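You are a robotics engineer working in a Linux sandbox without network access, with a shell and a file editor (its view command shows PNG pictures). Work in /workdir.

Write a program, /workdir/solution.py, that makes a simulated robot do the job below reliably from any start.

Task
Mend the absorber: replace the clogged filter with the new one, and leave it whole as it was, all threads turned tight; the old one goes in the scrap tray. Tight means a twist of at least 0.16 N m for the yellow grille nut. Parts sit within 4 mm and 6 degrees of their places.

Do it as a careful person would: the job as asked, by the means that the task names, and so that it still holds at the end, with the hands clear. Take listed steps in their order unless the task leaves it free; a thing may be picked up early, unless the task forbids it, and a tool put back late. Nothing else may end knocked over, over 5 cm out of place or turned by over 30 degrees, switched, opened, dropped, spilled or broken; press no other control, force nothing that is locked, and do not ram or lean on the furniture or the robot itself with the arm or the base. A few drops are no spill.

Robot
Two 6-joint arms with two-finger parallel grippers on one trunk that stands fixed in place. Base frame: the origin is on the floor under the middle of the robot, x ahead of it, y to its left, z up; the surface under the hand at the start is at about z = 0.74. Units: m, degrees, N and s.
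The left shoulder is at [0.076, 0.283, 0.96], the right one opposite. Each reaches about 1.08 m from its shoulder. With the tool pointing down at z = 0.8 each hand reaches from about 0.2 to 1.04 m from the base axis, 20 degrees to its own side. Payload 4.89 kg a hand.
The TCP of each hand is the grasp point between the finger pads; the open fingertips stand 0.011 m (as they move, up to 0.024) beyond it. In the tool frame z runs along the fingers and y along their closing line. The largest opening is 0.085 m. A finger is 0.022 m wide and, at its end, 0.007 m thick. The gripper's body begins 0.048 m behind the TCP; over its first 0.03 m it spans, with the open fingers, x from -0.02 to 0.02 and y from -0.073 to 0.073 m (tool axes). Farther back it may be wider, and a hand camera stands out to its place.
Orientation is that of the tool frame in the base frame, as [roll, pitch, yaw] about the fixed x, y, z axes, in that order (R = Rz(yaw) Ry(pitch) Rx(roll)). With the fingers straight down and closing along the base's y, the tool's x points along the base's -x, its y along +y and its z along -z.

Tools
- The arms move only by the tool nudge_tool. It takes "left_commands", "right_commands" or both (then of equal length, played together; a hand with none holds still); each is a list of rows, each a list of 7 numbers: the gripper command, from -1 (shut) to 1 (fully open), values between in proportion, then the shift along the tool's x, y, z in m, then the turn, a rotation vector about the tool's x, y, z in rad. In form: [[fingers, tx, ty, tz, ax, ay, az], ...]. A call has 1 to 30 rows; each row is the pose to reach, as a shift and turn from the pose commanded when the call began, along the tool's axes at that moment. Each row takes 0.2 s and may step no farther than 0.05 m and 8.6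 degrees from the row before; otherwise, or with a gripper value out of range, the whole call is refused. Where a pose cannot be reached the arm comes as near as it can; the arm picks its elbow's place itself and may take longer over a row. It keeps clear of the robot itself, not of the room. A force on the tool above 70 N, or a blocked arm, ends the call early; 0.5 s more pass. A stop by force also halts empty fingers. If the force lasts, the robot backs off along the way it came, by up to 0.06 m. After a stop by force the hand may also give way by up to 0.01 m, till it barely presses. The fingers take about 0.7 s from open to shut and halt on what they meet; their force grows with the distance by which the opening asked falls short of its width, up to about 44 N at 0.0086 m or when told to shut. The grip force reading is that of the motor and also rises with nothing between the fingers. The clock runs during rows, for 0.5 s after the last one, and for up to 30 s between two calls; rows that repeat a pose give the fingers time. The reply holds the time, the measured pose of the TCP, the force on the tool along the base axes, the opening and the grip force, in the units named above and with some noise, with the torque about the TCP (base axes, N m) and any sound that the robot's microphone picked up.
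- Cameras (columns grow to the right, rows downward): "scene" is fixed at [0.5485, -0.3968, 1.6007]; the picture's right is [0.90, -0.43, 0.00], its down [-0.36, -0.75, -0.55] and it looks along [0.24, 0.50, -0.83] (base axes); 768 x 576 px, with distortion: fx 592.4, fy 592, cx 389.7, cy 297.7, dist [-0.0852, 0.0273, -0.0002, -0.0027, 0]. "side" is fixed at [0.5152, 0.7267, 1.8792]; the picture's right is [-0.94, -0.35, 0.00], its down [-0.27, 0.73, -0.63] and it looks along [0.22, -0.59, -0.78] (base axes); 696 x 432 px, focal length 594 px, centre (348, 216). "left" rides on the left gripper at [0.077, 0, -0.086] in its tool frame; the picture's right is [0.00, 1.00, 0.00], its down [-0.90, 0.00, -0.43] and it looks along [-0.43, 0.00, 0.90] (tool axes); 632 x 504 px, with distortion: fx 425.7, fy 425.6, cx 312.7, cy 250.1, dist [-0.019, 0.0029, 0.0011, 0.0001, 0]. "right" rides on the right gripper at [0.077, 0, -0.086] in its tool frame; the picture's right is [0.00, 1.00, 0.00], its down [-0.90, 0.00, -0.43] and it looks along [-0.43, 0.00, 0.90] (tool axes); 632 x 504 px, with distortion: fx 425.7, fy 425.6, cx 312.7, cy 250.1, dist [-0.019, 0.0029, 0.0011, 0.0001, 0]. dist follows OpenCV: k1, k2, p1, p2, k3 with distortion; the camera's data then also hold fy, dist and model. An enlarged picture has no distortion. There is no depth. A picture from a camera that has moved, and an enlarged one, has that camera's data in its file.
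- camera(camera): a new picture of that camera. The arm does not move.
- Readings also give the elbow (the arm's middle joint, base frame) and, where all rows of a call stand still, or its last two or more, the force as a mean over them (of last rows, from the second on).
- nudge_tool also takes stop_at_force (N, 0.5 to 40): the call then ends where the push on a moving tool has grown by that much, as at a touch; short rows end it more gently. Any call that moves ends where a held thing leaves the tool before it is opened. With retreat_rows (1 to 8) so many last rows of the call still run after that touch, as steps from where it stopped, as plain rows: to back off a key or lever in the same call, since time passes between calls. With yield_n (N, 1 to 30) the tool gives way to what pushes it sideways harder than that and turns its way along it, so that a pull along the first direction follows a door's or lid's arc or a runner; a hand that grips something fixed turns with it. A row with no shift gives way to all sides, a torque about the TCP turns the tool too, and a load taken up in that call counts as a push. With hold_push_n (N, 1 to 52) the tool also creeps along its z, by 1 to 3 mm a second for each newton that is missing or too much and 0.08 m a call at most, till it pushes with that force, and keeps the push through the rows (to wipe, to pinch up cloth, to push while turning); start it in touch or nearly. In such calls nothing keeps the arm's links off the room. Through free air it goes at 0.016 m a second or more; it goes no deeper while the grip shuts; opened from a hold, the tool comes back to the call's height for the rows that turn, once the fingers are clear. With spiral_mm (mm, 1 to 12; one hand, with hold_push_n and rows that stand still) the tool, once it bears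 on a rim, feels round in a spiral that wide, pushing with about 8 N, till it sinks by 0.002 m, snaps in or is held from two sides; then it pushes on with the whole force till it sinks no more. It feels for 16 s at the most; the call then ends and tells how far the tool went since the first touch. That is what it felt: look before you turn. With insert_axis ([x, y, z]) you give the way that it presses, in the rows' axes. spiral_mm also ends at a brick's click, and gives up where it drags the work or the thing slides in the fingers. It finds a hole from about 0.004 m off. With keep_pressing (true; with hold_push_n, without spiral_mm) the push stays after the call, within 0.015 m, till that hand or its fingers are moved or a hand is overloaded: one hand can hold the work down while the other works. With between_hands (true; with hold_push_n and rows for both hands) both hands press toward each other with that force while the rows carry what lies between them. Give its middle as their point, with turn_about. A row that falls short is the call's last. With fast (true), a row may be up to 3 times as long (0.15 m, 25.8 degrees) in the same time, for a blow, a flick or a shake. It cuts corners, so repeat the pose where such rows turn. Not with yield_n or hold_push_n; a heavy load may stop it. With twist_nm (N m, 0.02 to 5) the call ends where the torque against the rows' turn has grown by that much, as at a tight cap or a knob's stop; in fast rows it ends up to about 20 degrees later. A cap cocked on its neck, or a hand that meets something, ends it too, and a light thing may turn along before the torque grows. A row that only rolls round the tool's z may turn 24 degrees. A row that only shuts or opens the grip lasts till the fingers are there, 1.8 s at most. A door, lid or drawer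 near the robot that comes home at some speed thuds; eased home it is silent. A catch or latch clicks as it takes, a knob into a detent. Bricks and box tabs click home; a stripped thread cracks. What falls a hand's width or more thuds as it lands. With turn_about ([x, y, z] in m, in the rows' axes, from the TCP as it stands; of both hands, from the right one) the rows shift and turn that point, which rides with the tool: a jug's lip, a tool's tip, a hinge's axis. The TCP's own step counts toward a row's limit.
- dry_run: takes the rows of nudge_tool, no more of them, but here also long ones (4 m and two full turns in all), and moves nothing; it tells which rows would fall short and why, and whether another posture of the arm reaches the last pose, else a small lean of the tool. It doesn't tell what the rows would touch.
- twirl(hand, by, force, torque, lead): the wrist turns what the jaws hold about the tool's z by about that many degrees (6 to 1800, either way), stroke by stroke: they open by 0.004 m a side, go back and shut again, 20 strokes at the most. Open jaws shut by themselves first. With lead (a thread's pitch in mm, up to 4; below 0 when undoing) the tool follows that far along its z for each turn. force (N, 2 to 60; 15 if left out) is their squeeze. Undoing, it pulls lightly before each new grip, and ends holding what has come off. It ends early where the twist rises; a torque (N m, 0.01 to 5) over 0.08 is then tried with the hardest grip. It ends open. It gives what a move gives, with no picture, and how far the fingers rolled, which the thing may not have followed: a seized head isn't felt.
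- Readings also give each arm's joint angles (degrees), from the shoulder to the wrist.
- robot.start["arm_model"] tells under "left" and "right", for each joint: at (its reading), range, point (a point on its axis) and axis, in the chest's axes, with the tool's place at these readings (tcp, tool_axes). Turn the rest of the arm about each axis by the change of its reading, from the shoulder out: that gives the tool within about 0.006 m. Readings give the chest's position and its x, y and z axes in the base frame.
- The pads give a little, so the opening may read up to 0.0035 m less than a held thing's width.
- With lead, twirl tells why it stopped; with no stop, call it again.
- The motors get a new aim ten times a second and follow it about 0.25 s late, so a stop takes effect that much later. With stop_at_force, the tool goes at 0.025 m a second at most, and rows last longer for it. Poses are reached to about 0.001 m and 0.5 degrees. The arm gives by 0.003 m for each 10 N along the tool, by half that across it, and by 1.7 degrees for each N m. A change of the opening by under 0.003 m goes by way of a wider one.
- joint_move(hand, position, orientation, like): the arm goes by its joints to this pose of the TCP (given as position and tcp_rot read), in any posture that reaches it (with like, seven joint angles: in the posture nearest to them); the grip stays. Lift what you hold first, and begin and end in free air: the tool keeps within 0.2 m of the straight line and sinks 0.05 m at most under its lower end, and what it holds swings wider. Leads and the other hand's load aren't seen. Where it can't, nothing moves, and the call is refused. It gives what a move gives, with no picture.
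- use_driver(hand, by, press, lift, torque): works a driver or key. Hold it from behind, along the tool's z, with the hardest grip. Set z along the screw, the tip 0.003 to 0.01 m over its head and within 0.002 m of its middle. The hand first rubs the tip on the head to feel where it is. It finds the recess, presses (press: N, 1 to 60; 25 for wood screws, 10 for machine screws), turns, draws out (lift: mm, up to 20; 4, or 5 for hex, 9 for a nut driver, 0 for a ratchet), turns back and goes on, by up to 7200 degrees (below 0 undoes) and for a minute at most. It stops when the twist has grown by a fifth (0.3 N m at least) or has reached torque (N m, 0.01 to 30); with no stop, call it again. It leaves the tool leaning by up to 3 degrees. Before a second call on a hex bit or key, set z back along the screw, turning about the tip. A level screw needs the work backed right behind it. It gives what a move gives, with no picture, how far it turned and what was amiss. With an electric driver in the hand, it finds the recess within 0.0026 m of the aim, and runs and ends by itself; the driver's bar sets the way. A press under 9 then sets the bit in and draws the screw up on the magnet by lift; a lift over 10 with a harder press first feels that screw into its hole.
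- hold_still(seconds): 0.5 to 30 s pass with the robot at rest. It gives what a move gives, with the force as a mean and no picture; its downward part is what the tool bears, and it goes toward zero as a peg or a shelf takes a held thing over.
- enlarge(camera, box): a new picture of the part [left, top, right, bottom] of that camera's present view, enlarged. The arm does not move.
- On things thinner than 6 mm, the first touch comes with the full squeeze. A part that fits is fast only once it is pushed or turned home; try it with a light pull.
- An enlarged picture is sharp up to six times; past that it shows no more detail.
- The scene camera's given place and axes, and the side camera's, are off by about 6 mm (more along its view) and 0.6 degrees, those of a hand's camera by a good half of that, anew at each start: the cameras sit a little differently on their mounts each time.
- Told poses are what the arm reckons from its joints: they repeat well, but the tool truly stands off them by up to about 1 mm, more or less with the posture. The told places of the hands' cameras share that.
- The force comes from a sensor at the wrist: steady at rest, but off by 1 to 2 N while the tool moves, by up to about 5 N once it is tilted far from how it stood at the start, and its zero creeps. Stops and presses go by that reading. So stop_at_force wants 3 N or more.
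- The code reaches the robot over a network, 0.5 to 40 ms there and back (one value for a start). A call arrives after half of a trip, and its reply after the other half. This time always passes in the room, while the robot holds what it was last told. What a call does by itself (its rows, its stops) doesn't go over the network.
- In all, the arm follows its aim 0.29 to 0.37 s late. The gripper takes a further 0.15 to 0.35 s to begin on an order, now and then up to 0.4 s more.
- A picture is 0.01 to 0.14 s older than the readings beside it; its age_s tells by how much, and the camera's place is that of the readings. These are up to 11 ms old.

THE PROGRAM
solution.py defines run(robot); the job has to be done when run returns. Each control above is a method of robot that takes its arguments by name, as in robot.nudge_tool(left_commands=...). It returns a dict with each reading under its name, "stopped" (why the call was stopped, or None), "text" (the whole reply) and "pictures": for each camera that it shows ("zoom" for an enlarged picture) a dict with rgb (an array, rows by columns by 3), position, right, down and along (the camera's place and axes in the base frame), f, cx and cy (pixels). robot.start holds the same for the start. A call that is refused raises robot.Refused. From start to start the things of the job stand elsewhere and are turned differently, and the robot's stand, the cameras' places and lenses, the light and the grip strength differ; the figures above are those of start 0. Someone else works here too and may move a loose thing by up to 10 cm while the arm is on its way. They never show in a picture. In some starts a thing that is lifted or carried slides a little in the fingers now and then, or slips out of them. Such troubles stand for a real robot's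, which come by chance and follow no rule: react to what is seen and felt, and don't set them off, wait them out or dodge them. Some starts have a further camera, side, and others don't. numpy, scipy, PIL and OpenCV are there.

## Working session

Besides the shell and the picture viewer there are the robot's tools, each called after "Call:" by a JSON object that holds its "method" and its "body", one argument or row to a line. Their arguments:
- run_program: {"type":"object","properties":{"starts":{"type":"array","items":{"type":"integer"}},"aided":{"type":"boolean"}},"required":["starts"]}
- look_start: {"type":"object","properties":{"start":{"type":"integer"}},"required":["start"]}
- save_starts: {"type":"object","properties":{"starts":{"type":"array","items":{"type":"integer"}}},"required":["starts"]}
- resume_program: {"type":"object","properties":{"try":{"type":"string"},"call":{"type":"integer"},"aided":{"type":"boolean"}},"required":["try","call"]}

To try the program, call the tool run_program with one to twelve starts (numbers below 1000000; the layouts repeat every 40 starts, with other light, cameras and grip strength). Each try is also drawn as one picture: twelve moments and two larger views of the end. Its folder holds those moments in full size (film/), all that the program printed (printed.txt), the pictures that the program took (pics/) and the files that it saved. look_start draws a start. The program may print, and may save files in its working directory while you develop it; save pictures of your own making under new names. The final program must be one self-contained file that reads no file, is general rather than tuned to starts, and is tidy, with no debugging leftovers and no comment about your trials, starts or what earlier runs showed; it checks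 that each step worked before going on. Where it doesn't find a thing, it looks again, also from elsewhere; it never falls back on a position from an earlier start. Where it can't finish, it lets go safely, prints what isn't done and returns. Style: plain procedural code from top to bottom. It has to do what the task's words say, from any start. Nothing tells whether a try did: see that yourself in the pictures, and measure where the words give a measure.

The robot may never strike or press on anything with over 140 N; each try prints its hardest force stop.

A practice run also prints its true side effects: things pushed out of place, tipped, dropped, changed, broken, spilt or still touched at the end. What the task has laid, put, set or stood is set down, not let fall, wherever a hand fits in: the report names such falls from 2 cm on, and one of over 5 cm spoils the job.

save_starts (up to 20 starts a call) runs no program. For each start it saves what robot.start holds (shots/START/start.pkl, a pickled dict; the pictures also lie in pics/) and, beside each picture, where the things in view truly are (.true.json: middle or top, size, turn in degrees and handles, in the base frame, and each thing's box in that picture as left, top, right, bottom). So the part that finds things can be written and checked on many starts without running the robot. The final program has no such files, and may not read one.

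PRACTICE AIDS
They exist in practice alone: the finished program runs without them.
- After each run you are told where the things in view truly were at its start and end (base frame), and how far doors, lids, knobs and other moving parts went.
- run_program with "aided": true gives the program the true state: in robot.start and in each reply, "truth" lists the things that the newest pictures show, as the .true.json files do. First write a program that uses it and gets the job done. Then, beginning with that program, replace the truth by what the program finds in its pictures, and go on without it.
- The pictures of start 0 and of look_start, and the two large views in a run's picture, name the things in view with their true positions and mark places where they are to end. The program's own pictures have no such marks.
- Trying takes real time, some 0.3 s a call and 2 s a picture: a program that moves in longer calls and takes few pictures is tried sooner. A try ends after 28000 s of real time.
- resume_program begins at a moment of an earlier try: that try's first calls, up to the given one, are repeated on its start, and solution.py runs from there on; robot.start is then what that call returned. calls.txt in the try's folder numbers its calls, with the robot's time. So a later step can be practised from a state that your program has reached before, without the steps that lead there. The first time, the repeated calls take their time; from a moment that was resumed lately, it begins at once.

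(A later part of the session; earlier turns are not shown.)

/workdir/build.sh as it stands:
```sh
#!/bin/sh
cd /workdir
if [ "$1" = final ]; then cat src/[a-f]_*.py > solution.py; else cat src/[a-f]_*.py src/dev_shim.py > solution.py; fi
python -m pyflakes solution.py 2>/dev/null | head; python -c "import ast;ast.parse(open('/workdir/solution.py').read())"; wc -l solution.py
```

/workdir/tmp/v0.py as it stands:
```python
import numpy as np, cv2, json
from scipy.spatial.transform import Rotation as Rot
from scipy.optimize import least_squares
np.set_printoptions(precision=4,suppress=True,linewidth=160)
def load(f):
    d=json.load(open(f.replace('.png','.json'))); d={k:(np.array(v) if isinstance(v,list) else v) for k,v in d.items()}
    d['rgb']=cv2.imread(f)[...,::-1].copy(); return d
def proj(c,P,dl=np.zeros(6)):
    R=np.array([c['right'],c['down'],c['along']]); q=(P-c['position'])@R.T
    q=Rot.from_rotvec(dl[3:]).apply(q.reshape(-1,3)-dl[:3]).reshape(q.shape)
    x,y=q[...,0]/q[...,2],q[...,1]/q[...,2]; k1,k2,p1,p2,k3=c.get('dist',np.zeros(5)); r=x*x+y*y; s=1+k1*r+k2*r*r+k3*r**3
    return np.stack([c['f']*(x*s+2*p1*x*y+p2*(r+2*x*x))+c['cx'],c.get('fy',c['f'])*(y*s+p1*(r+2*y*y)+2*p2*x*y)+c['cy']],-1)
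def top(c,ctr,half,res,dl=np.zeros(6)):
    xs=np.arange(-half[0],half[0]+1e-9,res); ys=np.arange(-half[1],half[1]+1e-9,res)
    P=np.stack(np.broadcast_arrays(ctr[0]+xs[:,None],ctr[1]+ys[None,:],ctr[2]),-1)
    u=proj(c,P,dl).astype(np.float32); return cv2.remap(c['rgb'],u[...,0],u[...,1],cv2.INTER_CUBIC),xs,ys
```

```bash
cd /workdir && cat src/c_arm.py src/d_find.py
```

```text
# ---------------------------------------------------------------- moving the arms

SIDE = {"left": 1, "right": -1}
OPEN = 0.085
ROLL_LIMIT = 150  # degrees either way that the last joint is used for
CRUISE = 0.07  # the TCP's height over the housing at which a held part clears everything


def order(control, **arguments):
    reply = getattr(S["robot"], control)(**arguments)
    S["readings"].update(reply)
    return reply


def hand_pose(hand):
    """The TCP's pose, with z pointing back up the tool and the camera on the side of -x."""
    pose = frame(*S["readings"][hand + "_position"])
    pose[:3, :3] = Rotation.from_euler("xyz", S["readings"][hand + "_tcp_rot"], degrees=True).as_matrix()
    return pose @ DOWN


def opening(hand):
    return S["readings"][hand + "_grip_width"]


def gripping(hand, width):
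    return max(width - 0.0035, 0.0005) < opening(hand) < width + 0.004


def posture(hand, poses):
    """For one pose or many: the heading of the arm's plane, and how much farther the arm could stretch."""
    up = poses[..., :3, 2]
    wrist = poses[..., :3, 3] + 0.242 * up - S["shoulder"][hand]
    x, y = wrist[..., 0], wrist[..., 1]
    heading = np.arctan2(y, x) + SIDE[hand] * np.arcsin(0.134 / np.maximum(np.hypot(x, y), 0.134))
    across = np.stack([-np.sin(heading), np.cos(heading), 0 * heading], -1)
    link = np.cross(across, up)
    span = wrist - 0.1 * link / np.linalg.norm(link, axis=-1, keepdims=True)
    span -= across * (span * across).sum(-1, keepdims=True)
    return np.degrees(heading), 0.817 - np.linalg.norm(span, axis=-1)


def wrist_yaw(hand, pose):
    """The pose's yaw, counted so that the last joint stays inside its range."""
    heading = posture(hand, pose)[0]
    return heading + wrap(yaw_of(pose) - heading)


def within_reach(hand, pose, spare=0.006):
    """The pose, drawn in toward the shoulder as far as the arm needs."""
    for _ in range(3):
        way = S["shoulder"][hand][:2] - pose[:2, 3]
        pose = frame(*way / np.linalg.norm(way) * max(spare - posture(hand, pose)[1], 0)) @ pose
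    return pose


def play(hand, rows, **stops):
    """Play shifts and turns along the tool's axes; tells why they were stopped, if they were."""
    fingers = 2 * S["fingers"][hand] / OPEN - 1
    reply = order("nudge_tool", **{hand + "_commands": [[fingers, *map(float, row)] for row in rows]}, **stops)
    held = S["held"].get(hand)
    if held and not gripping(hand, held["width"]):
        raise Trouble(f"the {held['name']} has slipped out of the fingers")
    return reply["stopped"]


def set_fingers(hand, width):
    S["fingers"][hand] = width
    play(hand, np.zeros((3, 6)))


def press(hand, depth=0.0):
    """Push along the tool by so much and stand still; gives the mean force on it."""
    play(hand, [(0, 0, depth, 0, 0, 0)] * 3)
    return np.array(S["readings"].get(hand + "_mean force", S["readings"][hand + "_ft_force"]))


def roll(hand, angle, axis, **stops):
    """Roll about a line along the tool through axis (x, y), clockwise from above for a positive angle."""
    count = int(abs(angle) / 23) + 1
    rows = [(0, 0, 0, 0, 0, np.radians(angle) * k / count) for k in range(1, count + 1)]
    return play(hand, rows, turn_about=[-float(axis[0]), float(axis[1]), 0.0], **stops)


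def line(hand, start, goal, pace):
    """Poses from start to goal, no more than pace apart."""
    ends = []
    for pose in (start, goal):
        yaw = wrist_yaw(hand, pose)
        lean = Rotation.from_matrix((frame(yaw=-yaw) @ pose)[:3, :3]).as_rotvec(degrees=True)
        ends.append(np.array([*pose[:3, 3], yaw, *lean]))
    change = ends[1] - ends[0]
    count = int(max(np.linalg.norm(change[:3]) / pace, (abs(change[3]) + np.linalg.norm(change[4:])) / 8)) + 1
    return [frame(*p[:4]) @ motion(turn=p[4:]) for p in np.linspace(*ends, count + 1)[1:]]


def follow(hand, poses, **stops):
    for first in range(0, len(poses), 22):
        start = inv(hand_pose(hand) @ DOWN)
        steps = [start @ pose @ DOWN for pose in poses[first:first + 22]]
        stopped = play(hand, [(*s[:3, 3], *Rotation.from_matrix(s[:3, :3]).as_rotvec()) for s in steps], **stops)
        if stopped:
            return stopped
    return None


def move(hand, goal, pace=0.02):
    stopped = follow(hand, line(hand, hand_pose(hand), goal, pace) + [goal])
    if stopped:
        raise Trouble(f"the {hand} hand was stopped: {stopped}")


def feel(hand, goal, force=4, pace=0.002):
    """Go slowly toward a pose; tells whether something was touched on the way."""
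    return bool(follow(hand, line(hand, hand_pose(hand), goal, pace), stop_at_force=force))


def fly(hand, goal):
    """Go up, across and down to a pose."""
    start = hand_pose(hand)
    safe = S["level"] + (CRUISE if S["held"].get(hand) else CRUISE + 0.02)
    first, last = (raised(pose, max(safe - pose[2, 3], 0)) for pose in (start, goal))
    if gap(start, goal) < 0.01 and abs(wrist_yaw(hand, start) - wrist_yaw(hand, goal)) < 10:
        return move(hand, goal)
    poses = []
    for a, b in ((start, first), (first, last), (last, goal)):
        if not np.allclose(a, b):
            poses += line(hand, a, b, 0.03 if S["held"].get(hand) else 0.04) + [b]
    stopped = follow(hand, [within_reach(hand, pose) for pose in poses[:-1]] + [goal])
    if stopped:
        raise Trouble(f"the {hand} hand was stopped: {stopped}")


def rest(hand):
    """Take a hand back to its own side, high over the table."""
    goal = frame(*S["shoulder"][hand] + (0.44, 0.03 * SIDE[hand], 0.09))
    if gap(hand_pose(hand), goal) > 0.02:
        fly(hand, goal)


def travel(hand, goal):
    """Take a hand to a pose, with the other one out of its way."""
    rest("right" if hand == "left" else "left")
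    fly(hand, goal)


def picture(hand):
    return make_view(order("camera", camera=hand)["pictures"][hand], hand, opening(hand))


def look(hand, at, height, yaw=0.0):
    """A picture from an empty hand, taken about so high over a pose."""
    S["fingers"][hand] = OPEN
    z = max(at[2, 3] + height, S["level"] + CRUISE + 0.02)
    travel(hand, within_reach(hand, frame(*at[:2, 3], z, yaw), 0.015))
    return picture(hand)


# ---------------------------------------------------------------- finding things

SURE = 0.65  # the merit from which a picture counts as showing a part


def filter_kind(view, pose):
    """Which of the three filters lies there, by the colour of its pad."""
    x, y = np.meshgrid(np.linspace(-0.04, 0.04, 9), [-0.04, -0.03, -0.02, 0.02, 0.03, 0.04])
    pad = project(view, carry(pose, np.stack([x, y, 0 * x - 0.011], -1)))
    bar = project(view, carry(pose, np.stack([x, y / 15, 0 * x], -1)))
    if np.median(sample(channel(view, "brown"), pad)) > np.median(sample(channel(view, "brown"), bar)) + 0.08:
        return "clogged filter"
    return "dust filter" if np.median(sample(channel(view, "white"), pad)) > 1.05 else "new filter"


def merit(view, name, pose):
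    """How well a picture bears out that the part is there: 0 not at all, 1 fully."""
    if "filter" in name and filter_kind(view, pose) != name:
        return 0
    share, in_view = agreement(view, name, pose)
    return share * min(1, in_view / 0.6)


def resting_heights(name):
    """The heights at which a part's top can come to lie level, the likeliest first."""
    floors = [MAT] if name == "housing" else [MAT, 0, -HOUSING_ABOVE_TABLE]
    heights = [S["level"] + floor + SHAPES[name]["height"] for floor in floors]
    if name in S["parts"]:
        last = S["parts"][name][2, 3]
        heights = [last] + [height for height in heights if abs(height - last) > 0.003]
    return heights


def recognise(view, name, around, radius, give=FLAT, least=SURE):
    """The pose of a part that a picture shows within a radius of a pose, or None."""
    twins = [pose for other, pose in S["parts"].items() if other != name and SHAPES[other] is SHAPES[name]]
    best = None
    for rank, height in enumerate(resting_heights(name)):
        guesses = search(view, name, frame(*around[:2, 3], height), radius)
        for guess in guesses if rank else [around] + guesses:
            pose = fit(view, name, guess, give)
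            worth = merit(view, name, pose) - 0.08 * (rank > 0)
            if worth > least and all(gap(pose, twin) > 0.02 for twin in twins):
                best, least = pose, worth
        if least > 0.8:
            break
    return best


def sweep():
    """Pictures from high up that, between them, cover the table within the arms' reach."""
    for x in (0.72, 0.45, 0.9):
        for y in (0.15, -0.25, 0.5):
            below = frame(x, y, S["level"] + MAT)
            yield look("left" if y > 0 else "right", below, 0.4), frame(x=0.1) @ below


def remember(name, pose):
    """Note a part's pose; of the turns that look alike, the one nearest to its last is taken."""
    if pose[:3, 0] @ S["parts"].get(name, frame())[:3, 0] < 0:
        pose = pose @ frame(yaw=180)
    S["parts"][name] = pose
    return pose


def overviews(hand, last):
    """Wider pictures in which to seek a part, each with where and how far: near its last place, then all round."""
    for height, yaw in ((0.28, 0), (0.2, 90), (0.2, -90)):
        yield look(hand, last, height, yaw), last, 0.25
    for view, around in sweep():
        yield view, around, 0.4


def nearer_hand(pose):
    spare = {hand: posture(hand, frame(*pose[:3, 3]))[1] for hand in SIDE}
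    return "left" if spare["left"] > min(-0.04, spare["right"]) else "right"


def look_closely(name, guess, hand, yaw):
    hand = hand or nearer_hand(guess)
    return recognise(look(hand, guess, 0.12, yaw), name, guess, 0.12)


def locate(name, hand=None, yaw=0.0):
    """Find a part with a hand's camera, from close by, and note its pose."""
    last = S["parts"][name]
    pose = look_closely(name, last, hand, yaw)
    if pose is None:
        for view, around, radius in overviews(hand or nearer_hand(last), last):
            guess = recognise(view, name, around, radius, least=0.4)
            pose = None if guess is None else look_closely(name, guess, hand, yaw)
            if pose is not None:
                break
        else:
            raise Trouble(f"the {name} is not to be seen")
    return remember(name, pose)


def solve_mount(hand, views, give):
    """Fit the error of a camera's mount, and with it the grille's pose, to pictures of the grille."""
    matches = []
    for view in views:
        pose = recognise(view, "grille", S["parts"]["grille"], 0.03, LOOSE, 0.5)
        if pose is not None:
            matches.append((view, match_edges(view, "grille", fit(view, "grille", pose, LOOSE), 2.5)))

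    def misfits(change):
        S["mount"][hand] = nudged(np.eye(4), change[:6] * (3.5, 3.5, 5, 0.35, 0.35, 0.35))
        grille = nudged(S["parts"]["grille"], change[6:] * give)
        return np.concatenate([0.15 * misfit(view, grille, match) for view, match in matches] + [change])

    change = least_squares(misfits, np.zeros(12), x_scale=0.1).x
    misfits(change)
    grille = nudged(S["parts"]["grille"], change[6:] * give)
    if len(matches) < 3 or max(np.abs(misfit(view, grille, match)).mean() for view, match in matches) > 1.2:
        del S["mount"][hand]
        raise Trouble(f"the {hand} camera's pictures of the grille do not agree")
    return grille


def calibrate(hand, give):
    """Picture the grille with the hand turned three ways, which shows how the camera really sits."""
    grille = S["parts"]["grille"]
    for turn in (0, 25, -25):
        heading = posture(hand, grille)[0] + turn
        views = [look(hand, grille, height, heading + yaw) for yaw, height in ((0, 0.2), (0, 0.1), (-90, 0.1), (90, 0.1))]
        try:
            return solve_mount(hand, views, give), views
        except Trouble as trouble:
            reason = trouble
    raise reason


def touch_handle():
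    """Feel the height of the grille's handle with shut fingers; gives the height of the housing."""
    top = raised(S["parts"]["grille"], HANDLE_HEIGHT + fingertip(0))
    top = frame(*top[:3, 3], posture("left", top)[0])
    S["fingers"]["left"] = 0
    travel("left", raised(top, 0.015))
    set_fingers("left", 0)
    touched = feel("left", raised(top, -0.012))
    press("left", 0.0005)
    height = hand_pose("left")[2, 3] - fingertip(0) - HANDLE_HEIGHT - PLATE
    move("left", raised(top, 0.04))
    if not touched:
        raise Trouble("the grille's handle is not where the pictures show it")
    return height


def find_absorber():
    for view, around in sweep():
        pose = recognise(view, "grille", around, 0.4, LOOSE, 0.4)
        if pose is not None:
            pose = recognise(look("left", pose, 0.2), "grille", pose, 0.05, LOOSE, 0.55)
        if pose is not None:
            break
    else:
        raise Trouble("the absorber is not to be seen")
    remember("grille", frame(*pose[:3, 3], yaw_of(pose)))
    S["parts"]["grille"], views = calibrate("left", (30, 30, 30, 0, 0, 30))
    S["level"] = touch_handle()
    S["parts"]["grille"][2, 3] = S["level"] + PLATE
    S["parts"]["grille"] = solve_mount("left", views, (30, 30, 0, 0, 0, 30))
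    calibrate("right", (1, 1, 0.5, 0, 0, 0.3))
    S["parts"]["housing"] = raised(S["parts"]["grille"], -PLATE)
```

```bash
cd /workdir && cat src/e_plan.py src/dev_shim.py
```

```text
# ---------------------------------------------------------------- choosing places and grips

# Where parts are best kept while they are out, relative to the housing; the mat decides if they can.
PARKING = {"left nut": (-0.13, 0.04), "right nut": (-0.13, -0.04), "grille": (0.035, 0.28),
           "dust filter": (-0.11, 0.35), "new filter": (-0.1, 0.0), "clogged filter": (-0.1, 0.0)}
SEATS = {"left nut": (0, STUD_SPAN, PLATE + NUT_HEIGHT), "right nut": (0, -STUD_SPAN, PLATE + NUT_HEIGHT),
         "grille": (0, 0, PLATE), "dust filter": (0, 0, POCKET_FLOOR + 2 * FILTER_HEIGHT),
         "new filter": (0, 0, POCKET_FLOOR + FILTER_HEIGHT), "clogged filter": (0, 0, POCKET_FLOOR + FILTER_HEIGHT)}
CELL = 0.002
ROOM = 0.018  # how much wider than a part the fingers open to go round it


def seat(name):
    """Where a part sits in the whole absorber."""
    return S["parts"]["housing"] @ frame(*SEATS[name])


def footprint(points, name, pose, margin):
    return (np.abs(carry(inv(pose), points)[..., :2]) < np.add(SHAPES[name]["half"], margin)).all(-1)


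def map_mat(views):
    """Note which cells of the surface round the housing look like bare mat."""
    x, y = np.meshgrid(np.arange(-0.3, 0.3, CELL), np.arange(-0.5, 0.5, CELL), indexing="ij")
    S["cells"] = carry(S["parts"]["housing"], np.stack([x, y, 0 * x + MAT], -1))
    S["bare"] = np.zeros(x.shape, bool)
    for view in views:
        pixels = project(view, S["cells"])
        bare = sample(view["clear"], pixels, cv2.BORDER_CONSTANT) > 0.99
        near = bare & (np.abs(x) < 0.16) & (np.abs(y) < 0.4)
        for quality, tolerance in (("blue", 0.1), ("black", 0.5)):
            values = sample(channel(view, quality), pixels)
            bare &= np.abs(values - np.median(values[near])) < tolerance
        S["bare"] |= bare
    for name in ("tray", "new filter"):
        S["bare"] |= footprint(S["cells"], name, S["parts"][name], 0.008)


def free_spots(name):
    """The poses in which a part can lie on the mat with room round it."""
    free = S["bare"].copy()
    for other, pose in S["parts"].items():
        if other != name:
            free &= ~footprint(S["cells"], other, pose, 0.002)
    x, y = np.meshgrid(*[np.arange(-65, 66) * CELL] * 2, indexing="ij")
    spots = []
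    for yaw in np.arange(0, 180, 30) + yaw_of(S["parts"]["housing"]):
        outline = footprint(np.stack([x, y, 0 * x], -1), name, frame(yaw=yaw - yaw_of(S["parts"]["housing"])),
                            0.02 if "nut" in name else 0.009)
        misses = cv2.filter2D((~free).astype(np.float32), -1, outline.astype(np.float32))
        for cell in S["cells"][::6, ::6][misses[::6, ::6] < 0.5]:
            spots += [frame(*cell[:2], S["level"] + MAT + SHAPES[name]["height"], yaw + flip) for flip in (0, 180)]
    return np.array(spots).reshape(-1, 4, 4)


def destinations(name, place):
    """The poses that a part may take at a place, and what each costs."""
    if place == "mat":
        poses = free_spots(name)
        above = frame(z=0.06) @ poses
        poses = poses[np.maximum(posture("left", above)[1], posture("right", above)[1]) > 0.01]
        if name != "clogged filter":
            poses = poses[posture(fitter(name), frame(z=0.06) @ poses)[1] > 0.005]
        wish = carry(S["parts"]["housing"], (*PARKING[name], 0))
        costs = 20 * np.linalg.norm(poses[:, :2, 3] - wish[:2], axis=1)
    elif place == "tray":
        floor = raised(S["parts"]["tray"], TRAY_FLOOR - MAT + FILTER_HEIGHT - SHAPES["tray"]["height"])
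        poses, costs = np.array([floor @ frame(yaw=yaw) for yaw in (0, 90, 180, 270)]), np.zeros(4)
    elif "nut" in name:
        poses, costs = np.array([seat(name) @ frame(yaw=yaw) for yaw in range(0, 360, 30)]), np.zeros(12)
    else:
        poses, costs = np.array([seat(name), seat(name) @ frame(yaw=180)]), np.array([0, 2.0])
    return poses, costs + (1 - poses[:, :3, 0] @ S["parts"][name][:3, 0]) * (0.1 if "nut" in name else 1)


def fitter(name):
    """The hand that fits a part: the left one, unless the right one reaches its seat better."""
    spare = {hand: posture(hand, raised(seat(name), 0.03))[1] for hand in SIDE}
    return "left" if spare["left"] > min(0.006, spare["right"]) else "right"


def grips(name):
    """The ways to hold a part: the hand's pose on it, the width between the fingers, and a cost."""
    if "nut" in name:
        lines = [(frame(yaw=yaw), 0.028, 0.013, (0,), 0) for yaw in range(0, 180, 30)]
    elif name == "grille":
        lines = [(frame(z=HANDLE_HEIGHT, yaw=90), 0.0128, 0.013, (0, -0.012, 0.012), 0)]
    else:
        lines = [(frame(), 0.012, 0.0095, (0, -0.015, 0.015, -0.03, 0.03), 0)]
        lines += [(frame(yaw=yaw) @ frame(y=0.0535), 0.003, 0.0095, (-0.03, 0.03), 6) for yaw in (0, 90, 180, 270)]
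    ways = []
    for middle, width, depth, offsets, cost in lines:
        for flip, offset, lean in product((0, 180), offsets, range(-35, 36, 5)):
            tips = middle @ frame(yaw=flip) @ frame(x=offset, z=0.011 * abs(np.sin(np.radians(lean))) - depth)
            ways.append(dict(pose=tips @ motion(turn=(0, lean, 0)) @ frame(z=fingertip(width)), width=width,
                             lean=abs(lean), cost=cost + 50 * abs(offset) + 0.15 * abs(lean)))
    return ways


def hand_corners(width):
    """Corners of the fingers, the gripper, its camera and the wrist, in the hand's frame."""
    half = (width + ROOM) / 2
    pairs = [(0.011, half + 0.008, -0.023), (0.016, half + 0.03, 0.015), (0.02, 0.073, 0.048), (0.02, 0.03, 0.048),
             (0.045, 0.045, 0.1), (0.06, 0.06, 0.17)]
    corners = [(a * x, b * y, z) for x, y, z in pairs for a in (-1, 1) for b in (-1, 1)]
    return np.array(corners + [(x, y, z) for x, z in ((-0.06, 0.06), (-0.1, 0.07)) for y in (-0.025, 0, 0.025)])


def feasible(hand, poses, name, width):
    """Which of these poses the hand reaches, with room to lift, and without meeting another thing."""
    heading, spare = posture(hand, frame(z=0.005 if "nut" in name else 0.035) @ poses)
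    rolls = wrap(np.degrees(np.arctan2(-poses[:, 0, 1], poses[:, 1, 1])) - heading)
    good = (spare > 0.001) & (np.abs(rolls) < ROLL_LIMIT)
    corners = np.einsum("nij,kj->nki", poses[good, :3, :3], hand_corners(width)) + poses[good, None, :3, 3]
    hit = np.zeros(corners.shape[:2], bool)
    for other, pose in S["parts"].items():
        if other != name:
            local = carry(inv(pose), corners)
            inside = np.abs(local[..., :2]).max(-1) < SHAPES[other].get("hollow", 0)
            hit |= footprint(corners, other, pose, 0.004) & ~inside & (local[..., 2] < 0.0015)
    good[good] = ~hit.any(1)
    return good, 0.2 * (rolls / 90) ** 2 + 150 * np.maximum(0.008 - spare, 0)


def plan(name, place):
    """The easiest way to take a part from where it lies to a place: hand, grip and pose, or None."""
    poses, costs = destinations(name, place)
    lean_limit = 35 if place != "housing" else 0 if "nut" in name else 15
    best, least = None, np.inf
    for grip in sorted(grips(name), key=lambda grip: grip["cost"]):
        for hand in SIDE:
            if grip["lean"] > lean_limit or not len(poses) or grip["cost"] + costs.min() >= least:
                continue
            good, strain = feasible(hand, (S["parts"][name] @ grip["pose"])[None], name, grip["width"])
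            if good[0]:
                good, strains = feasible(hand, poses @ grip["pose"], name, grip["width"])
                total = np.where(good, grip["cost"] + strain[0] + strains + costs + 0.5 * (hand == "right"), np.inf)
                if total.min() < least:
                    best, least = (hand, grip, poses[total.argmin()]), total.min()
    return best


# ================================================================ dev shim
import pickle as _pk, time as _time, traceback as _tb
np.set_printoptions(precision=4, suppress=True, linewidth=200)
_LOG = open('log.txt', 'w')
_N = [0]
_TR = {}
def log(*a): print(*a, file=_LOG, flush=True)
def P(T):
    if T is None: return 'None'
    l, y = lean_and_yaw(T); return '[%.4f %.4f %.4f] yaw %.1f lean %.1f %.1f' % (*T[:3, 3], y, *l[:2])
_order = order
_TN = {'grille': 'blue grille', 'dust filter': 'white dust filter', 'left nut': 'yellow grille nut', 'right nut': 'yellow grille nut', 'tray': 'scrap tray', 'housing': 'absorber housing'}
def truth_of(name):
    return [t for t in _TR.get('now', []) if t['name'] == _TN.get(name, name)]
def tstr(name):
    return ' '.join('T%s yaw %s tilt %s' % (t.get('centre', t.get('top')), t.get('yaw'), t.get('tilt')) for t in truth_of(name))
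def order(control, **kw):
    r = _order(control, **kw); _N[0] += 1
    if 'truth' in r: _TR['now'] = r['truth']
    if control == 'nudge_tool':
        h = 'left' if 'left_commands' in kw else 'right'; rows = kw[h + '_commands']
        log('   %d t%.0f %s n%d %s F%s Tz%s w%.4f q6 %.0f %s %s' % (_N[0], r['time_s'], h[0], len(rows), P(hand_pose(h)), r.get(h + '_mean force', r[h + '_ft_force']), r[h + '_torque'][2], r[h + '_grip_width'], r[h + '_joint angles'][6], {k: v for k, v in kw.items() if 'commands' not in k and k != 'turn_about'} or '', ('STOP ' + r['stopped'].replace('the force on the tool changed by as much as was asked', 'touch').replace('; the commanded pose is now the measured one', '')[:110]) if r['stopped'] else ''))
        for l in r['text'].split('\n'):
            if not l.startswith(('left_', 'right_', 'chest', 'time_s', 'stopped')) and 'joints allow' not in l and l.strip(): log('      |', l[:200])
    return r
_picture = picture
_VIEWS = []
def picture(hand):
    v = _picture(hand); v['n'] = _N[0]
    log('   %d picture %s' % (_N[0], hand))
    _VIEWS.append(dict(n=_N[0], hand=hand, opening=opening(hand), mount=dict(S['mount']), level=S['level'], truth=_TR.get('now'), held=dict(S['held']), parts={k: p.copy() for k, p in S['parts'].items()}, pose=hand_pose(hand)))
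    return v
_recognise = recognise
def recognise(view, name, around, radius, *a, **k):
    t = _time.time(); p = _recognise(view, name, around, radius, *a, **k)
    log('  recognise', name, 'r', radius, P(p), '' if p is None else np.round(agreement(view, name, p), 2), tstr(name), '%.1fs' % (_time.time() - t))
    return p
def _wrap(name, show=lambda r: r):
    f = globals()[name]
    def g(*a, **k):
        log('>', name, *[P(x) if isinstance(x, np.ndarray) and x.shape == (4, 4) else x for x in a if isinstance(x, (str, float, int, np.ndarray))])
        try: r = f(*a, **k)
        except Trouble as e:
            log('!', name, e); raise
        if r is not None: log('<', name, P(r) if isinstance(r, np.ndarray) and r.shape == (4, 4) else show(r))
        return r
    globals()[name] = g
for _n in ('solve_mount', 'touch_handle', 'locate', 'pick', 'put', 'bring', 'unscrew', 'screw_on', 'in_hand', 'find_stud', 'tighten', 'set_aside', 'start_thread', 'let_go', 'in_place'):
    if _n in globals(): _wrap(_n)
_in_hand = in_hand
def in_hand(hand, view):
    name = S['held'][hand]['name']; at = view['tool'] @ DOWN
    for t in truth_of(name):
        c = carry(inv(at), t['centre'])
        if np.linalg.norm(c) < 0.06: log('  true in hand', name, c, 'yaw', t.get('yaw'), 'tilt', t.get('tilt'), 'nominal', P(S['held'][hand]['pose']))
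    log('  nominal', P(S['held'][hand]['pose']))
    r = _in_hand(hand, view)
    log('  agreement', np.round(agreement(view, name, at @ r), 2))
    return r
_SNAPS = {}
_carry_once = carry_once
def carry_once(name, place):
    _SNAPS[_N[0]] = _pk.dumps(dict(S={k: v for k, v in S.items() if k not in ('robot', 'readings', 'cells')}, step=(name, place)))
    log('snapshot', _N[0], name, place)
    return _carry_once(name, place)
RESUME = None
def _resume(robot):
    import base64, zlib
    d = _pk.loads(zlib.decompress(base64.b64decode(RESUME[1])))
    _N[0] = RESUME[0]
    S.clear(); S.update(d['S']); S.update(robot=robot, readings=dict(robot.start))
    if 'bare' in S:
        x, y = np.meshgrid(np.arange(-0.3, 0.3, CELL), np.arange(-0.5, 0.5, CELL), indexing="ij")
        S["cells"] = carry(S["parts"]["housing"], np.stack([x, y, 0 * x + MAT], -1))
    if 'probe' in globals(): return probe(robot)
    globals()['begin'] = lambda r: None
    globals()['survey'] = lambda: None
    del STEPS[:STEPS.index(tuple(d['step']))]
    _run(robot)
_plan = plan
def plan(name, place):
    r = _plan(name, place)
    log('  plan', name, place, None if r is None else (r[0], P(r[1]['pose']), r[1]['width'], P(r[2])))
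    return r
_solve = solve_mount
def solve_mount(hand, views, give):
    g = _solve(hand, views, give)
    log('  residuals', [round(float(np.abs(misfit(v, g, match_edges(v, 'grille', g, 2.5))).mean()), 2) for v in views], [round(float(agreement(v, 'grille', g)[0]), 2) for v in views])
    return g
_run = run
def run(robot):
    t = _time.time()
    try: _resume(robot) if RESUME else _run(robot)
    except Exception: log(_tb.format_exc()); raise
    finally:
        _pk.dump(dict(views=_VIEWS, mount=S.get('mount'), eye=S.get('eye in tool'), level=S.get('level'), parts=S.get('parts'), bare=S.get('bare'), snaps=_SNAPS), open('state.pkl', 'wb'))
        log('real', _time.time() - t, 'calls', _N[0])
```

```bash
cd /workdir && cat src/f_hands.py
```

```text
# ---------------------------------------------------------------- picking up and setting down

HELD = (30, 30, 10, 15, 15, 30)  # how far a part's pose in the fingers may give
ASIDE = [(0, 0), (0.0015, 0), (-0.0015, 0), (0, 0.0015), (0, -0.0015)]  # successive aims at a tight fit


def pick(name, hand, grip):
    """Look once more from close by, grip the part and lift it."""
    S["fingers"][hand] = grip["width"] + ROOM
    travel(hand, within_reach(hand, raised(S["parts"][name] @ grip["pose"], 0.06)))
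    view = picture(hand)
    pose = fit(view, name, S["parts"][name], FLAT, (12, 7, 4, 2.5))
    if merit(view, name, pose) < 0.45:
        raise Trouble(f"the {name} is no longer where it was seen")
    goal = remember(name, pose) @ grip["pose"]
    move(hand, raised(goal, 0.025))
    if feel(hand, goal, 5, 0.003) and hand_pose(hand)[2, 3] > goal[2, 3] + 0.003:
        raise Trouble(f"the fingers met something on their way to the {name}")
    set_fingers(hand, 0)
    if not gripping(hand, grip["width"]):
        raise Trouble(f"the fingers shut to {opening(hand):.4f} m, which is not the {name}")
    lift(name, hand, grip)


def lift(name, hand, grip):
    stuck = feel(hand, within_reach(hand, raised(hand_pose(hand), 0.025), 0.001), 12, 0.005)
    if stuck or not gripping(hand, grip["width"]):
        raise Trouble(f"the {name} did not come up with the fingers")
    S["held"][hand] = dict(name=name, width=grip["width"], pose=inv(grip["pose"]))


def in_hand(hand, view):
    """The pose of the held part in the hand, as the picture shows it."""
    held = S["held"][hand]
    name, at = held["name"], view["tool"] @ DOWN
    best, best_share = None, 0.5
    for turn, shift in product((0,) if "nut" in name else (0, 8, -8, 16, -16), (0, 0.004, -0.004, 0.008, -0.008)):
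        guess = at @ motion((shift, 0, 0), (0, turn, 0)) @ held["pose"]
        pose = fit(view, name, guess, FLAT if "nut" in name else HELD, (12, 8, 5, 4, 2.5))
        share, in_view = agreement(view, name, pose)
        if share > best_share and in_view > 0.15:
            best, best_share = pose, share
        if best_share > 0.8:
            break
    if best is None:
        raise Trouble(f"the picture does not show how the {name} lies in the fingers")
    held["pose"] = inv(at) @ best
    return held["pose"]


def land(hand, goal, slack):
    """Lower what is held till it rests, giving way to the side; gives its height over the goal."""
    free = press(hand)
    stuck = 0
    while stuck < 3:
        before = hand_pose(hand)[2, 3]
        touched = feel(hand, raised(goal, -0.005))
        at = hand_pose(hand)
        if not touched or at[2, 3] < goal[2, 3] + slack:
            break
        stuck += 1 if at[2, 3] > before - 0.001 else 0.25
        push = (press(hand, 0.001) - free)[:2]
        goal = frame(*at[:2, 3] - goal[:2, 3] + np.clip(0.0003 * push, -0.001, 0.001)) @ goal
    return hand_pose(hand)[2, 3] - goal[2, 3]


def release(hand, width):
    """Open the fingers a little and draw them up."""
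    held = S["held"].pop(hand, None)
    if held:
        pose = hand_pose(hand) @ held["pose"]
        S["parts"][held["name"]] = frame(*pose[:2, 3], S["level"] + MAT + SHAPES[held["name"]]["height"], yaw_of(pose))
    set_fingers(hand, width + ROOM)
    move(hand, within_reach(hand, raised(hand_pose(hand), 0.03), 0.001), 0.01)


def put(hand, target, place):
    """Set the held part down in a pose; lets go, and tells so, only when it is felt to rest there."""
    held = S["held"][hand]
    name = held["name"]
    rim_height = {"mat": MAT + 0.005, "tray": MAT + 0.022, "housing": STUD_TOP if name == "grille" else 0.002}[place]
    clear = S["level"] + rim_height + SHAPES[name]["height"] + 0.008 - target[2, 3]
    travel(hand, within_reach(hand, raised(target @ inv(held["pose"]), clear + 0.02)))
    for aim in ASIDE if place == "housing" else ASIDE[:1]:
        goal = frame(*aim) @ target @ inv(in_hand(hand, picture(hand)))
        if place == "housing":
            feel(hand, within_reach(hand, raised(goal, clear), 0.0005), 6, 0.005)
            rests = abs(land(hand, goal, 0.002)) < 0.003
        else:
            feel(hand, raised(goal, -0.008), 4, 0.003)
            rests = abs(hand_pose(hand)[2, 3] - goal[2, 3]) < (0.003 if place == "tray" else 0.006)
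        if rests:
            release(hand, held["width"])
            S["parts"][name] = target
            return True
        move(hand, within_reach(hand, raised(goal, clear + 0.02)), 0.005)
    return False


def set_aside(hand):
    """Set the held part down on a free spot of the mat."""
    held = S["held"][hand]
    for _ in range(4):
        spots, costs = destinations(held["name"], "mat")
        good, strains = feasible(hand, spots @ inv(held["pose"]), held["name"], held["width"])
        if not good.any():
            break
        spot = spots[np.where(good, costs + strains, np.inf).argmin()]
        if put(hand, spot, "mat"):
            return
        S["bare"] &= ~footprint(S["cells"], held["name"], spot, 0)
    raise Trouble(f"there is no room on the mat for the {held['name']}")


def let_go(hand):
    """After a trouble: set down what a hand still holds, and draw the hand up."""
    held = S["held"].get(hand)
    try:
        if held and gripping(hand, held["width"]):
            set_aside(hand)
    except Trouble:
        if hand in S["held"] and gripping(hand, held["width"]):
            at = hand_pose(hand)
            follow(hand, line(hand, at, raised(at, S["level"] - HOUSING_ABOVE_TABLE - at[2, 3]), 0.003), stop_at_force=4)
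    if hand in S["held"] or hand_pose(hand)[2, 3] < S["level"] + CRUISE - 0.01:
        release(hand, min(opening(hand), OPEN - ROOM))


# ---------------------------------------------------------------- the nuts

NUT_GRIP = dict(pose=frame(z=fingertip(0.028) - 0.013), width=0.028)
THREAD = 0.0055  # how far a nut travels between the start of the thread and its seat
STROKE = 2 * ROLL_LIMIT


def over_nut(hand, nut, turn, axis):
    """The upright hand's pose on a nut, with the last joint turned so far and the nut's axis at (x, y)."""
    pose = frame(*nut[:3, 3]) @ NUT_GRIP["pose"]
    return pose @ frame(yaw=posture(hand, pose)[0] + turn) @ frame(-axis[0], -axis[1])


def regrip(hand, nut, turn):
    """Open round a nut, roll to the start of a stroke and shut again; gives the twist read when open."""
    goal = over_nut(hand, nut, turn, S["middle"][hand])
    if opening(hand) < NUT_GRIP["width"] + 0.005:
        set_fingers(hand, NUT_GRIP["width"] + 0.014)
    back = wrist_yaw(hand, hand_pose(hand)) - wrist_yaw(hand, goal)
    if abs(back) > 5:
        roll(hand, back, carry(inv(hand_pose(hand)), nut[:3, 3]))
    move(hand, goal)
    zero = S["readings"][hand + "_torque"][2]
    set_fingers(hand, 0)
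    if not gripping(hand, NUT_GRIP["width"]):
        raise Trouble(f"the fingers shut to {opening(hand):.4f} m, which is not the nut")
    return zero


def on_thread(hand, weight):
    """Pull lightly at the gripped nut: does it hold the hand back?"""
    for _ in range(3):
        before = hand_pose(hand)[2, 3]
        pull = weight - press(hand, -0.0015)[2]
        if hand_pose(hand)[2, 3] < before + 0.0006 and pull > 2:
            press(hand, 0.001)
            return True
    return False


def unscrew(name, hand):
    """Turn a nut off its stud, stroke by stroke, and lift it."""
    start = over_nut(hand, locate(name, hand), -ROLL_LIMIT, S["middle"][hand])
    S["fingers"][hand] = NUT_GRIP["width"] + ROOM
    travel(hand, within_reach(hand, raised(start, 0.022), 0.0005))
    weight = press(hand)[2]
    if feel(hand, start, 5, 0.003):
        raise Trouble(f"the fingers met something on their way to the {name}")
    for _ in range(12):
        regrip(hand, S["parts"][name], -ROLL_LIMIT)
        stopped = roll(hand, -STROKE, S["middle"][hand])
        if stopped:
            raise Trouble(f"undoing the {name} was stopped: {stopped}")
        S["parts"][name] = raised(S["parts"][name], PITCH * STROKE / 360)
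        if S["parts"][name][2, 3] > seat(name)[2, 3] + THREAD - 0.001 and not on_thread(hand, weight):
            return lift(name, hand, NUT_GRIP)
    raise Trouble(f"the {name} does not come off")


def find_stud(name, view):
    """The seat of a nut, corrected by where the picture shows the tip of its stud."""
    tip = raised(seat(name), STUD_TOP - PLATE - NUT_HEIGHT)
    for guess in search(view, "stud", tip, 0.005, count=2):
        pose = fit(view, "stud", guess, FLAT, (4, 2.5))
        if merit(view, "stud", pose) > 0.7:
            return frame(*pose[:2, 3], seat(name)[2, 3])
    return seat(name)


def start_thread(name, hand):
    """Set the held nut on its stud and turn it till it is felt to have caught; gives the nut's seat."""
    for aim in ASIDE:
        travel(hand, within_reach(hand, raised(over_nut(hand, seat(name), ROLL_LIMIT, (0, 0)), 0.035)))
        view = picture(hand)
        axis, home = in_hand(hand, view)[:2, 3], find_stud(name, view)
        if abs(axis[0]) > 0.006:
            raise Trouble(f"the {name} has slid to the edge of the fingers")
        S["middle"][hand] = (0, axis[1])
        goal = frame(*aim) @ over_nut(hand, raised(home, THREAD), ROLL_LIMIT, axis)
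        move(hand, within_reach(hand, raised(goal, 0.008), 0.0005), 0.01)
        weight = press(hand)[2]
        if abs(land(hand, goal, 0.001)) < 0.004:
            press(hand, 0.0015)
            roll(hand, STROKE, axis, twist_nm=0.1)
            if on_thread(hand, weight):
                S["held"].pop(hand)
                S["parts"][name] = raised(home, THREAD - PITCH * STROKE / 360)
                return home
    raise Trouble(f"the {name} does not catch on its thread")


def tighten(hand, zero):
    """Turn the gripped nut on in small steps; tells whether the twist has reached TIGHT."""
    twists = [0, 0]
    while min(twists[-2:]) < TIGHT:
        pose = hand_pose(hand)
        at_limit = wrist_yaw(hand, pose) - posture(hand, pose)[0] < -ROLL_LIMIT - 12
        if at_limit or (len(twists) > 14 and np.mean(twists[-3:]) < 0.08):
            return False
        roll(hand, 2 if twists[-1] > TIGHT - 0.05 else 5, S["middle"][hand])
        twists.append(S["readings"][hand + "_torque"][2] - zero)
    return True


def screw_on(name, hand):
    """Run the held nut down its stud and tighten it."""
    home = start_thread(name, hand)
    angle, snug = STROKE, False
    for _ in range(12):
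        S["parts"][name] = raised(home, max(THREAD - PITCH * angle / 360, 0))
        zero = regrip(hand, raised(S["parts"][name], 0.0005), ROLL_LIMIT)
        before = wrist_yaw(hand, hand_pose(hand))
        press(hand, 0.0005)
        snug = snug or bool(roll(hand, STROKE, S["middle"][hand], twist_nm=0.1))
        tight = snug and tighten(hand, zero)
        angle += before - wrist_yaw(hand, hand_pose(hand))
        if tight:
            release(hand, NUT_GRIP["width"])
            if PITCH * angle / 360 < THREAD - 0.002:
                raise Trouble(f"the {name} jammed after {angle / 360:.1f} turns")
            S["parts"][name] = home
            return
        snug = snug and S["readings"][hand + "_torque"][2] - zero > 0.08
    raise Trouble(f"the {name} does not get tight")


# ---------------------------------------------------------------- the job

STEPS = [("left nut", "mat"), ("right nut", "mat"), ("grille", "mat"), ("dust filter", "mat"),
         ("clogged filter", "tray"), ("new filter", "housing"), ("dust filter", "housing"),
         ("grille", "housing"), ("right nut", "housing"), ("left nut", "housing")]


def in_place(name, place):
    """Look whether a part that was just set down lies where it belongs."""
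    meant = S["parts"][name]
    if place == "tray":
        meant = frame(*locate("tray")[:2, 3], meant[2, 3])
    pose = locate(name)
    return gap(pose, meant) < (0.02 if place == "tray" else 0.004) and abs(pose[2, 3] - meant[2, 3]) < 0.003


def carry_once(name, place):
    """Take a part to a place, or to a spot on the way if no one grip serves; tells if it got there."""
    if "nut" in name and gap(S["parts"][name], seat(name)) < 0.005:
        unscrew(name, fitter(name))
        set_aside(fitter(name))
        return place == "mat"
    if place == "tray":
        locate("tray")
    locate(name)
    way, stop = plan(name, place), place
    if way is None:
        way, stop = plan(name, "mat"), "mat"
    if way is None:
        raise Trouble(f"neither hand can grip the {name} where it lies")
    hand, grip, target = way
    if stop == "housing" and "nut" not in name:
        target = inv(S["parts"]["housing"]) @ target
        target = locate("housing", hand, yaw_of(S["parts"]["housing"] @ target @ grip["pose"])) @ target
    pick(name, hand, grip)
    if stop == "mat":
        set_aside(hand)
        return place == "mat"
    if "nut" in name:
        screw_on(name, hand)
    elif not put(hand, target, stop):
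        raise Trouble(f"the {name} does not come to rest in the {place}")
    return in_place(name, place)


def bring(name, place):
    """Get a part to a place, beginning anew from where it lies whenever something goes wrong."""
    reason = "it did not stay where it was set"
    for _ in range(8):
        try:
            if carry_once(name, place):
                return
        except (Trouble, S["robot"].Refused) as trouble:
            reason = trouble
            print(f"Starting over with the {name}: {trouble}.")
            for hand in SIDE:
                let_go(hand)
    raise Trouble(reason)


def survey():
    """Find the absorber, the tray, the new filter and the free room on the mat."""
    find_absorber()
    housing = S["parts"]["housing"]
    for name in ("left nut", "right nut", "dust filter", "clogged filter"):
        S["parts"][name] = seat(name)
    views = [look(hand, housing @ frame(-0.06, 0.22 * SIDE[hand], MAT), 0.33) for hand in ("left", "right")]
    for name in ("tray", "new filter"):
        S["parts"][name] = raised(housing, MAT + SHAPES[name]["height"])
        for view in views[::-1]:
            guess = recognise(view, name, S["parts"][name], 0.45, least=0.45)
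            if guess is not None:
                S["parts"][name] = guess
                break
        locate(name)
    map_mat(views)


def begin(robot):
    start = robot.start
    S.clear()
    S.update(robot=robot, readings=dict(start), mount={}, parts={}, held={}, level=TABLE + HOUSING_ABOVE_TABLE)
    S["fingers"] = {hand: OPEN for hand in SIDE}
    S["middle"] = {hand: (0, 0) for hand in SIDE}
    S["shoulder"] = {hand: np.add(start["chest position"], start["arm_model"][hand]["point"][0]) for hand in SIDE}
    S["eye in tool"] = {hand: inv(hand_pose(hand) @ DOWN) @ eye_of(start["pictures"][hand]) for hand in SIDE}


def run(robot):
    begin(robot)
    steps = list(STEPS)
    try:
        survey()
        while steps:
            bring(*steps[0])
            steps.pop(0)
        print("The filter is changed, the absorber is whole and both nuts are tight.")
    except (Trouble, robot.Refused) as trouble:
        print(f"Stopped: {trouble}.")
        print("Not done: " + ", ".join(f"{name} to the {place}" for name, place in steps) + ".")
    for hand in SIDE:
        let_go(hand)
        rest(hand)
```

```bash
cd /workdir && cat tmp/dig.py tmp/vt.py tmp/res.py; ls runs; python tmp/dig.py '019*'
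```

```text
import sys,re,glob
for d in sorted(sum([glob.glob('runs/'+a) for a in sys.argv[1:]],[]),key=lambda d:(d[:8],int(d.split('start')[1]))):
    L=open(d+'/log.txt').read().split('\n'); out=[]; cur=None; n=0; prev=''
    for i,l in enumerate(L):
        m=re.match(r'   (\d+) ',l)
        if m: n=int(m.group(1))
        if l.startswith('snapshot'):
            if cur: cur[1]=n-cur[1]
            w=l.split(); cur=[' '.join(w[2:]).replace(' filter','').replace('housing','H').replace('left ','L').replace('right ','R'),n,'@%d'%n]; out.append(cur)
        if not cur: 
            if l.startswith('!'): print('   ',l[:150])
            continue
        if l.startswith('  plan'):
            m=re.search(r"\('(\w)\w+', '\[(\S+) (\S+) \S+ yaw (\S+) lean (\S+) (\S+)', (\S+),",l)
            cur.append('noplan' if not m else m.group(1)+('wall' if m.group(7)=='0.003' else '')+('/%d'%round((float(m.group(5))**2+float(m.group(6))**2)**.5) if abs(float(m.group(5)))+abs(float(m.group(6)))>1 else ''))
        if l.startswith('  true in hand'): nom=[float(x) for x in re.search(r'nominal \[(.*?)\]',l).group(1).split()]
        if l.startswith('  nominal'): nom=[float(x) for x in re.search(r'nominal \[(.*?)\]',l).group(1).split()]
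        if l.startswith('< in_hand'):
            p=[float(x) for x in re.search(r'\[(.*?)\]',l).group(1).split()]
            cur.append('(%.1f,%.1f,%.1f|%s)'%(*[1e3*(a-b) for a,b in zip(p,nom)],L[i+1].split('[')[1].split()[0]))
        if l.startswith('  recognise'):
            m=re.search(r'lean \S+ \S+ \[(\S+)',l)
            if not m: cur.append('NONE')
            elif float(m.group(1))<0.8: cur.append('low%s:%s'%(l.split()[1],m.group(1)))
        if l.startswith('< tighten True'): cur.append('T'+re.search(r'Tz(\S+)',L[i-1]).group(1))
        if l.startswith('< tighten False'): cur.append('Tx')
        if l.startswith('!') and l.split(' ',2)[2]!=prev: cur.append('!!%d '%n+l[2:90]); prev=l.split(' ',2)[2]
        if l.startswith('< in_place False'): cur.append('!!notinplace')
        if 'STOP' in l and 'touch' not in l and 'twist' not in l: cur.append('stop%d:'%n+l.split('STOP')[1][20:70])
        if 'Traceback' in l: cur.append('CRASH')
    if cur: cur[1]=n-cur[1]
    print(d[5:],' ; '.join('%s %s n%d %s'%(c[0],c[2],c[1],' '.join(c[3:])) for c in out))
import sys,json,time,glob,pickle; sys.path.insert(0,'tmp')
import v0
for _f in sorted(glob.glob('src/[a-f]_*.py')): exec(open(_f).read())
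np.set_printoptions(precision=4,suppress=True,linewidth=170)
RUN={}
def use(run):
    d=pickle.load(open(glob.glob('runs/%s*/state.pkl'%run)[0] if not run.startswith('runs') else run+'/state.pkl','rb')); RUN.clear(); RUN.update(d); RUN['dir']=glob.glob('runs/%s'%run)[0]
    S.update(mount=d['mount'],level=d['level'],parts={},held={}); S['eye in tool']=d['eye']; S['shoulder']={'left':np.array([0.06,0.42,0.96]),'right':np.array([0.06,-0.42,0.96])}
    RUN['by']={v['n']:v for v in d['views']}
    return sorted(RUN['by'])
def V(n):
    i=RUN['by'][n]; fs=sorted([f for f in glob.glob(RUN['dir']+'/pics/*.png') if not f.split('/')[-1].startswith('000')],key=lambda f:int(f.split('/')[-1].split('_')[0])); f=fs[sorted(RUN['by']).index(n)]
    v=make_view(v0.load(f),i['hand'],i['opening']); v['info']=i; return v
def draw(v,items=(),z=1,crop=None):
    im=v['rgb'].copy(); im[v['clear']<0.5]=(im[v['clear']<0.5]*0.8+[0,30,0]).astype(np.uint8)
    im=cv2.resize(im,None,fx=z,fy=z,interpolation=cv2.INTER_CUBIC)
    for shape,pose in items:
        if pose is None: continue
        m=match_edges(v,shape,pose,3); good=(m[3]>0.2)&(np.abs(misfit(v,pose,m))<1.3*m[3])
        if len(good)==0: continue
        for p,g in zip(project(v,carry(pose,m[0])),good): cv2.circle(im,tuple(((p+.5)*z*16-8).round().astype(int)),20,(0,255,0) if g else (255,0,255),-1,cv2.LINE_AA,4)
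    if crop:
        c=(project(v,items[0][1][:3,3])*z).astype(int); a,b=crop*z,int(crop*z*504/632); im=np.pad(im,((b,b),(a,a),(0,0)))[c[1]:c[1]+2*b,c[0]:c[0]+2*a]
    return im
def sheet(ims,cols,out='tmp/m.jpg',w=632):
    ims=[cv2.resize(a,(w,int(w*504/632)),interpolation=cv2.INTER_AREA) for a in ims]
    while len(ims)%cols: ims.append(0*ims[0])
    cv2.imwrite(out,np.vstack([np.hstack(ims[i:i+cols]) for i in range(0,len(ims),cols)])[...,::-1])
def P(T):
    if T is None: return 'None'
    l,y=lean_and_yaw(T); return '[%.4f %.4f %.4f] yaw %.2f lean %.2f %.2f'%(*T[:3,3],y,*l[:2])
# usage: res.py RUN CALL [probe.py]  -> appends the snapshot to a dev build
import sys,pickle,base64,zlib,subprocess
run,call=sys.argv[1],int(sys.argv[2])
d=pickle.load(open('/workdir/runs/%s/state.pkl'%run,'rb'))
if 'snaps' in d and d['snaps']: b=d['snaps'][max(k for k in d['snaps'] if k<=call)]
else:
    import numpy as np
    v=[v for v in d['views'] if v['n']<=call][-1]
    b=pickle.dumps(dict(S={'mount':d['mount'],'eye in tool':d['eye'],'level':d['level'],'parts':v['parts'],'held':v['held'],'fingers':{'left':0.085,'right':0.085},'shoulder':{'left':np.array([0.06,0.42,0.96]),'right':np.array([0.06,-0.42,0.96])}},step=None))
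subprocess.run(['/workdir/build.sh'])
with open('/workdir/solution.py','a') as f:
    f.write('RESUME = (%d, %r)\n'%(call,base64.b64encode(zlib.compress(b)).decode()))
    if len(sys.argv)>3: f.write(open(sys.argv[3]).read())
003_start4
004_start0
005_start0
006_start0
007_start0
008_start0
009_start0
010_start0
011_start0
012_start0
013_start0
014_start0
015_start0
015_start21
015_start29
015_start31
016_start0
017_start0
017_start1
017_start2
018_start1
019_start0
019_start1
019_start17
019_start29
019_start3
019_start4
019_start0 Lnut mat @41 n53 (-1.0,0.4,0.0|0.85) ; Rnut mat @94 n51 (-0.9,0.4,0.0|0.92) ; grille mat @145 n13 l (-0.2,0.3,-0.1|1.) ; dust mat @158 n13 l (-0.4,0.4,-0.3|0.91) ; clogged tray @171 n19 l (-1.6,0.3,0.2|0.98) ; new H @190 n22 r/5 (-0.2,0.1,1.0|0.92) ; dust H @212 n33 l (-1.1,0.4,2.6|0.65) (0.8,-0.1,-2.5|0.82) ; grille H @245 n19 l (-0.4,0.4,-0.1|0.95) ; Rnut H @264 n66 l (0.5,0.1,0.0|0.79) T0.34 ; Lnut H @330 n68 l (-0.7,0.3,0.0|1.) T0.33
019_start1 Lnut mat @41 n53 (-2.5,-1.4,0.0|0.98) ; Rnut mat @94 n52 (-1.7,-1.4,0.0|0.86) ; grille mat @146 n13 l (-2.2,-1.4,0.3|1.) ; dust mat @159 n13 l (-0.4,-1.3,0.7|0.87) ; clogged tray @172 n21 r (-1.2,-0.8,0.3|0.93) ; new H @193 n22 r (-0.6,-0.3,0.9|0.96) ; dust H @215 n35 l (-3.1,-1.3,0.0|0.73) (2.8,0.0,0.0|0.91) ; grille H @250 n27 l (-2.6,-1.3,0.3|0.97) ; Rnut H @277 n66 l (-0.3,-1.0,0.0|0.83) T0.32 ; Lnut H @343 n66 l (1.4,-1.2,0.0|0.91) T0.33
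019_start3 Lnut mat @39 n52 (-2.8,0.6,0.0|0.92) ; Rnut mat @91 n51 (-1.9,-0.6,0.0|0.79) ; grille mat @142 n14 l (-0.2,0.6,0.2|1.) ; dust mat @156 n13 l (0.3,0.6,-0.4|0.87) ; clogged tray @169 n22 r/5 (3.0,-0.6,-0.4|0.83) ; new H @191 n21 r/5 (0.1,-0.3,0.0|0.95) ; dust H @212 n19 l (0.2,0.7,0.4|0.93) ; grille H @231 n33 l (-0.1,0.7,-0.1|0.94) (0.1,0.0,0.0|0.94) ; Rnut H @264 n70 r (-0.0,-0.6,0.0|1.) T0.31 ; Lnut H @334 n70 l (0.7,0.9,0.0|0.87) T0.34
019_start4 Lnut mat @41 n53 (3.4,1.7,0.0|0.93) ; Rnut mat @94 n52 (3.8,1.7,0.0|0.77) ; grille mat @146 n13 l (0.1,1.8,0.5|0.98) ; dust mat @159 n13 l (0.5,1.7,0.6|0.93) ; clogged tray @172 n19 l (-2.0,1.6,0.6|0.92) lowclogged:0.78 ; new H @191 n48 r/15 (-0.6,1.1,0.1|0.93) (0.1,0.2,0.0|0.9) (-0.1,-0.2,0.1|0.94) ; dust H @239 n19 l (0.2,1.7,-0.1|0.92) ; grille H @258 n43 l (-0.1,1.8,0.7|0.95) (0.0,0.0,0.0|0.96) (0.0,-0.1,0.0|0.96) ; Rnut H @301 n93 l (-0.5,1.8,0.0|0.98) Tx T0.39 ; Lnut H @394 n82 l (-0.3,1.7,0.0|0.98) T0.38
    ! solve_mount the right camera's pictures of the grille do not agree
    ! solve_mount the right camera's pictures of the grille do not agree
    ! solve_mount the right camera's pictures of the grille do not agree
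019_start17 
019_start29 Lnut mat @41 n52 (0.0,0.8,0.0|0.7) ; Rnut mat @93 n52 (-1.4,-0.4,0.0|0.74) ; grille mat @145 n14 l (-0.6,0.7,0.2|1.) ; dust mat @159 n13 l (-0.3,0.7,-4.5|0.92) ; clogged tray @172 n21 r/10 (-0.2,-0.5,0.3|0.91) lowclogged:0.72 ; new H @193 n22 r/10 (-2.1,-0.1,-4.4|0.94) ; dust H @215 n19 l (-0.3,0.7,0.2|0.92) ; grille H @234 n19 l (-0.2,0.5,-4.1|0.94) ; Rnut H @253 n73 l (0.9,0.6,0.0|0.98) T0.42 ; Lnut H @326 n65 l (0.9,0.6,0.0|0.94) T0.33
```

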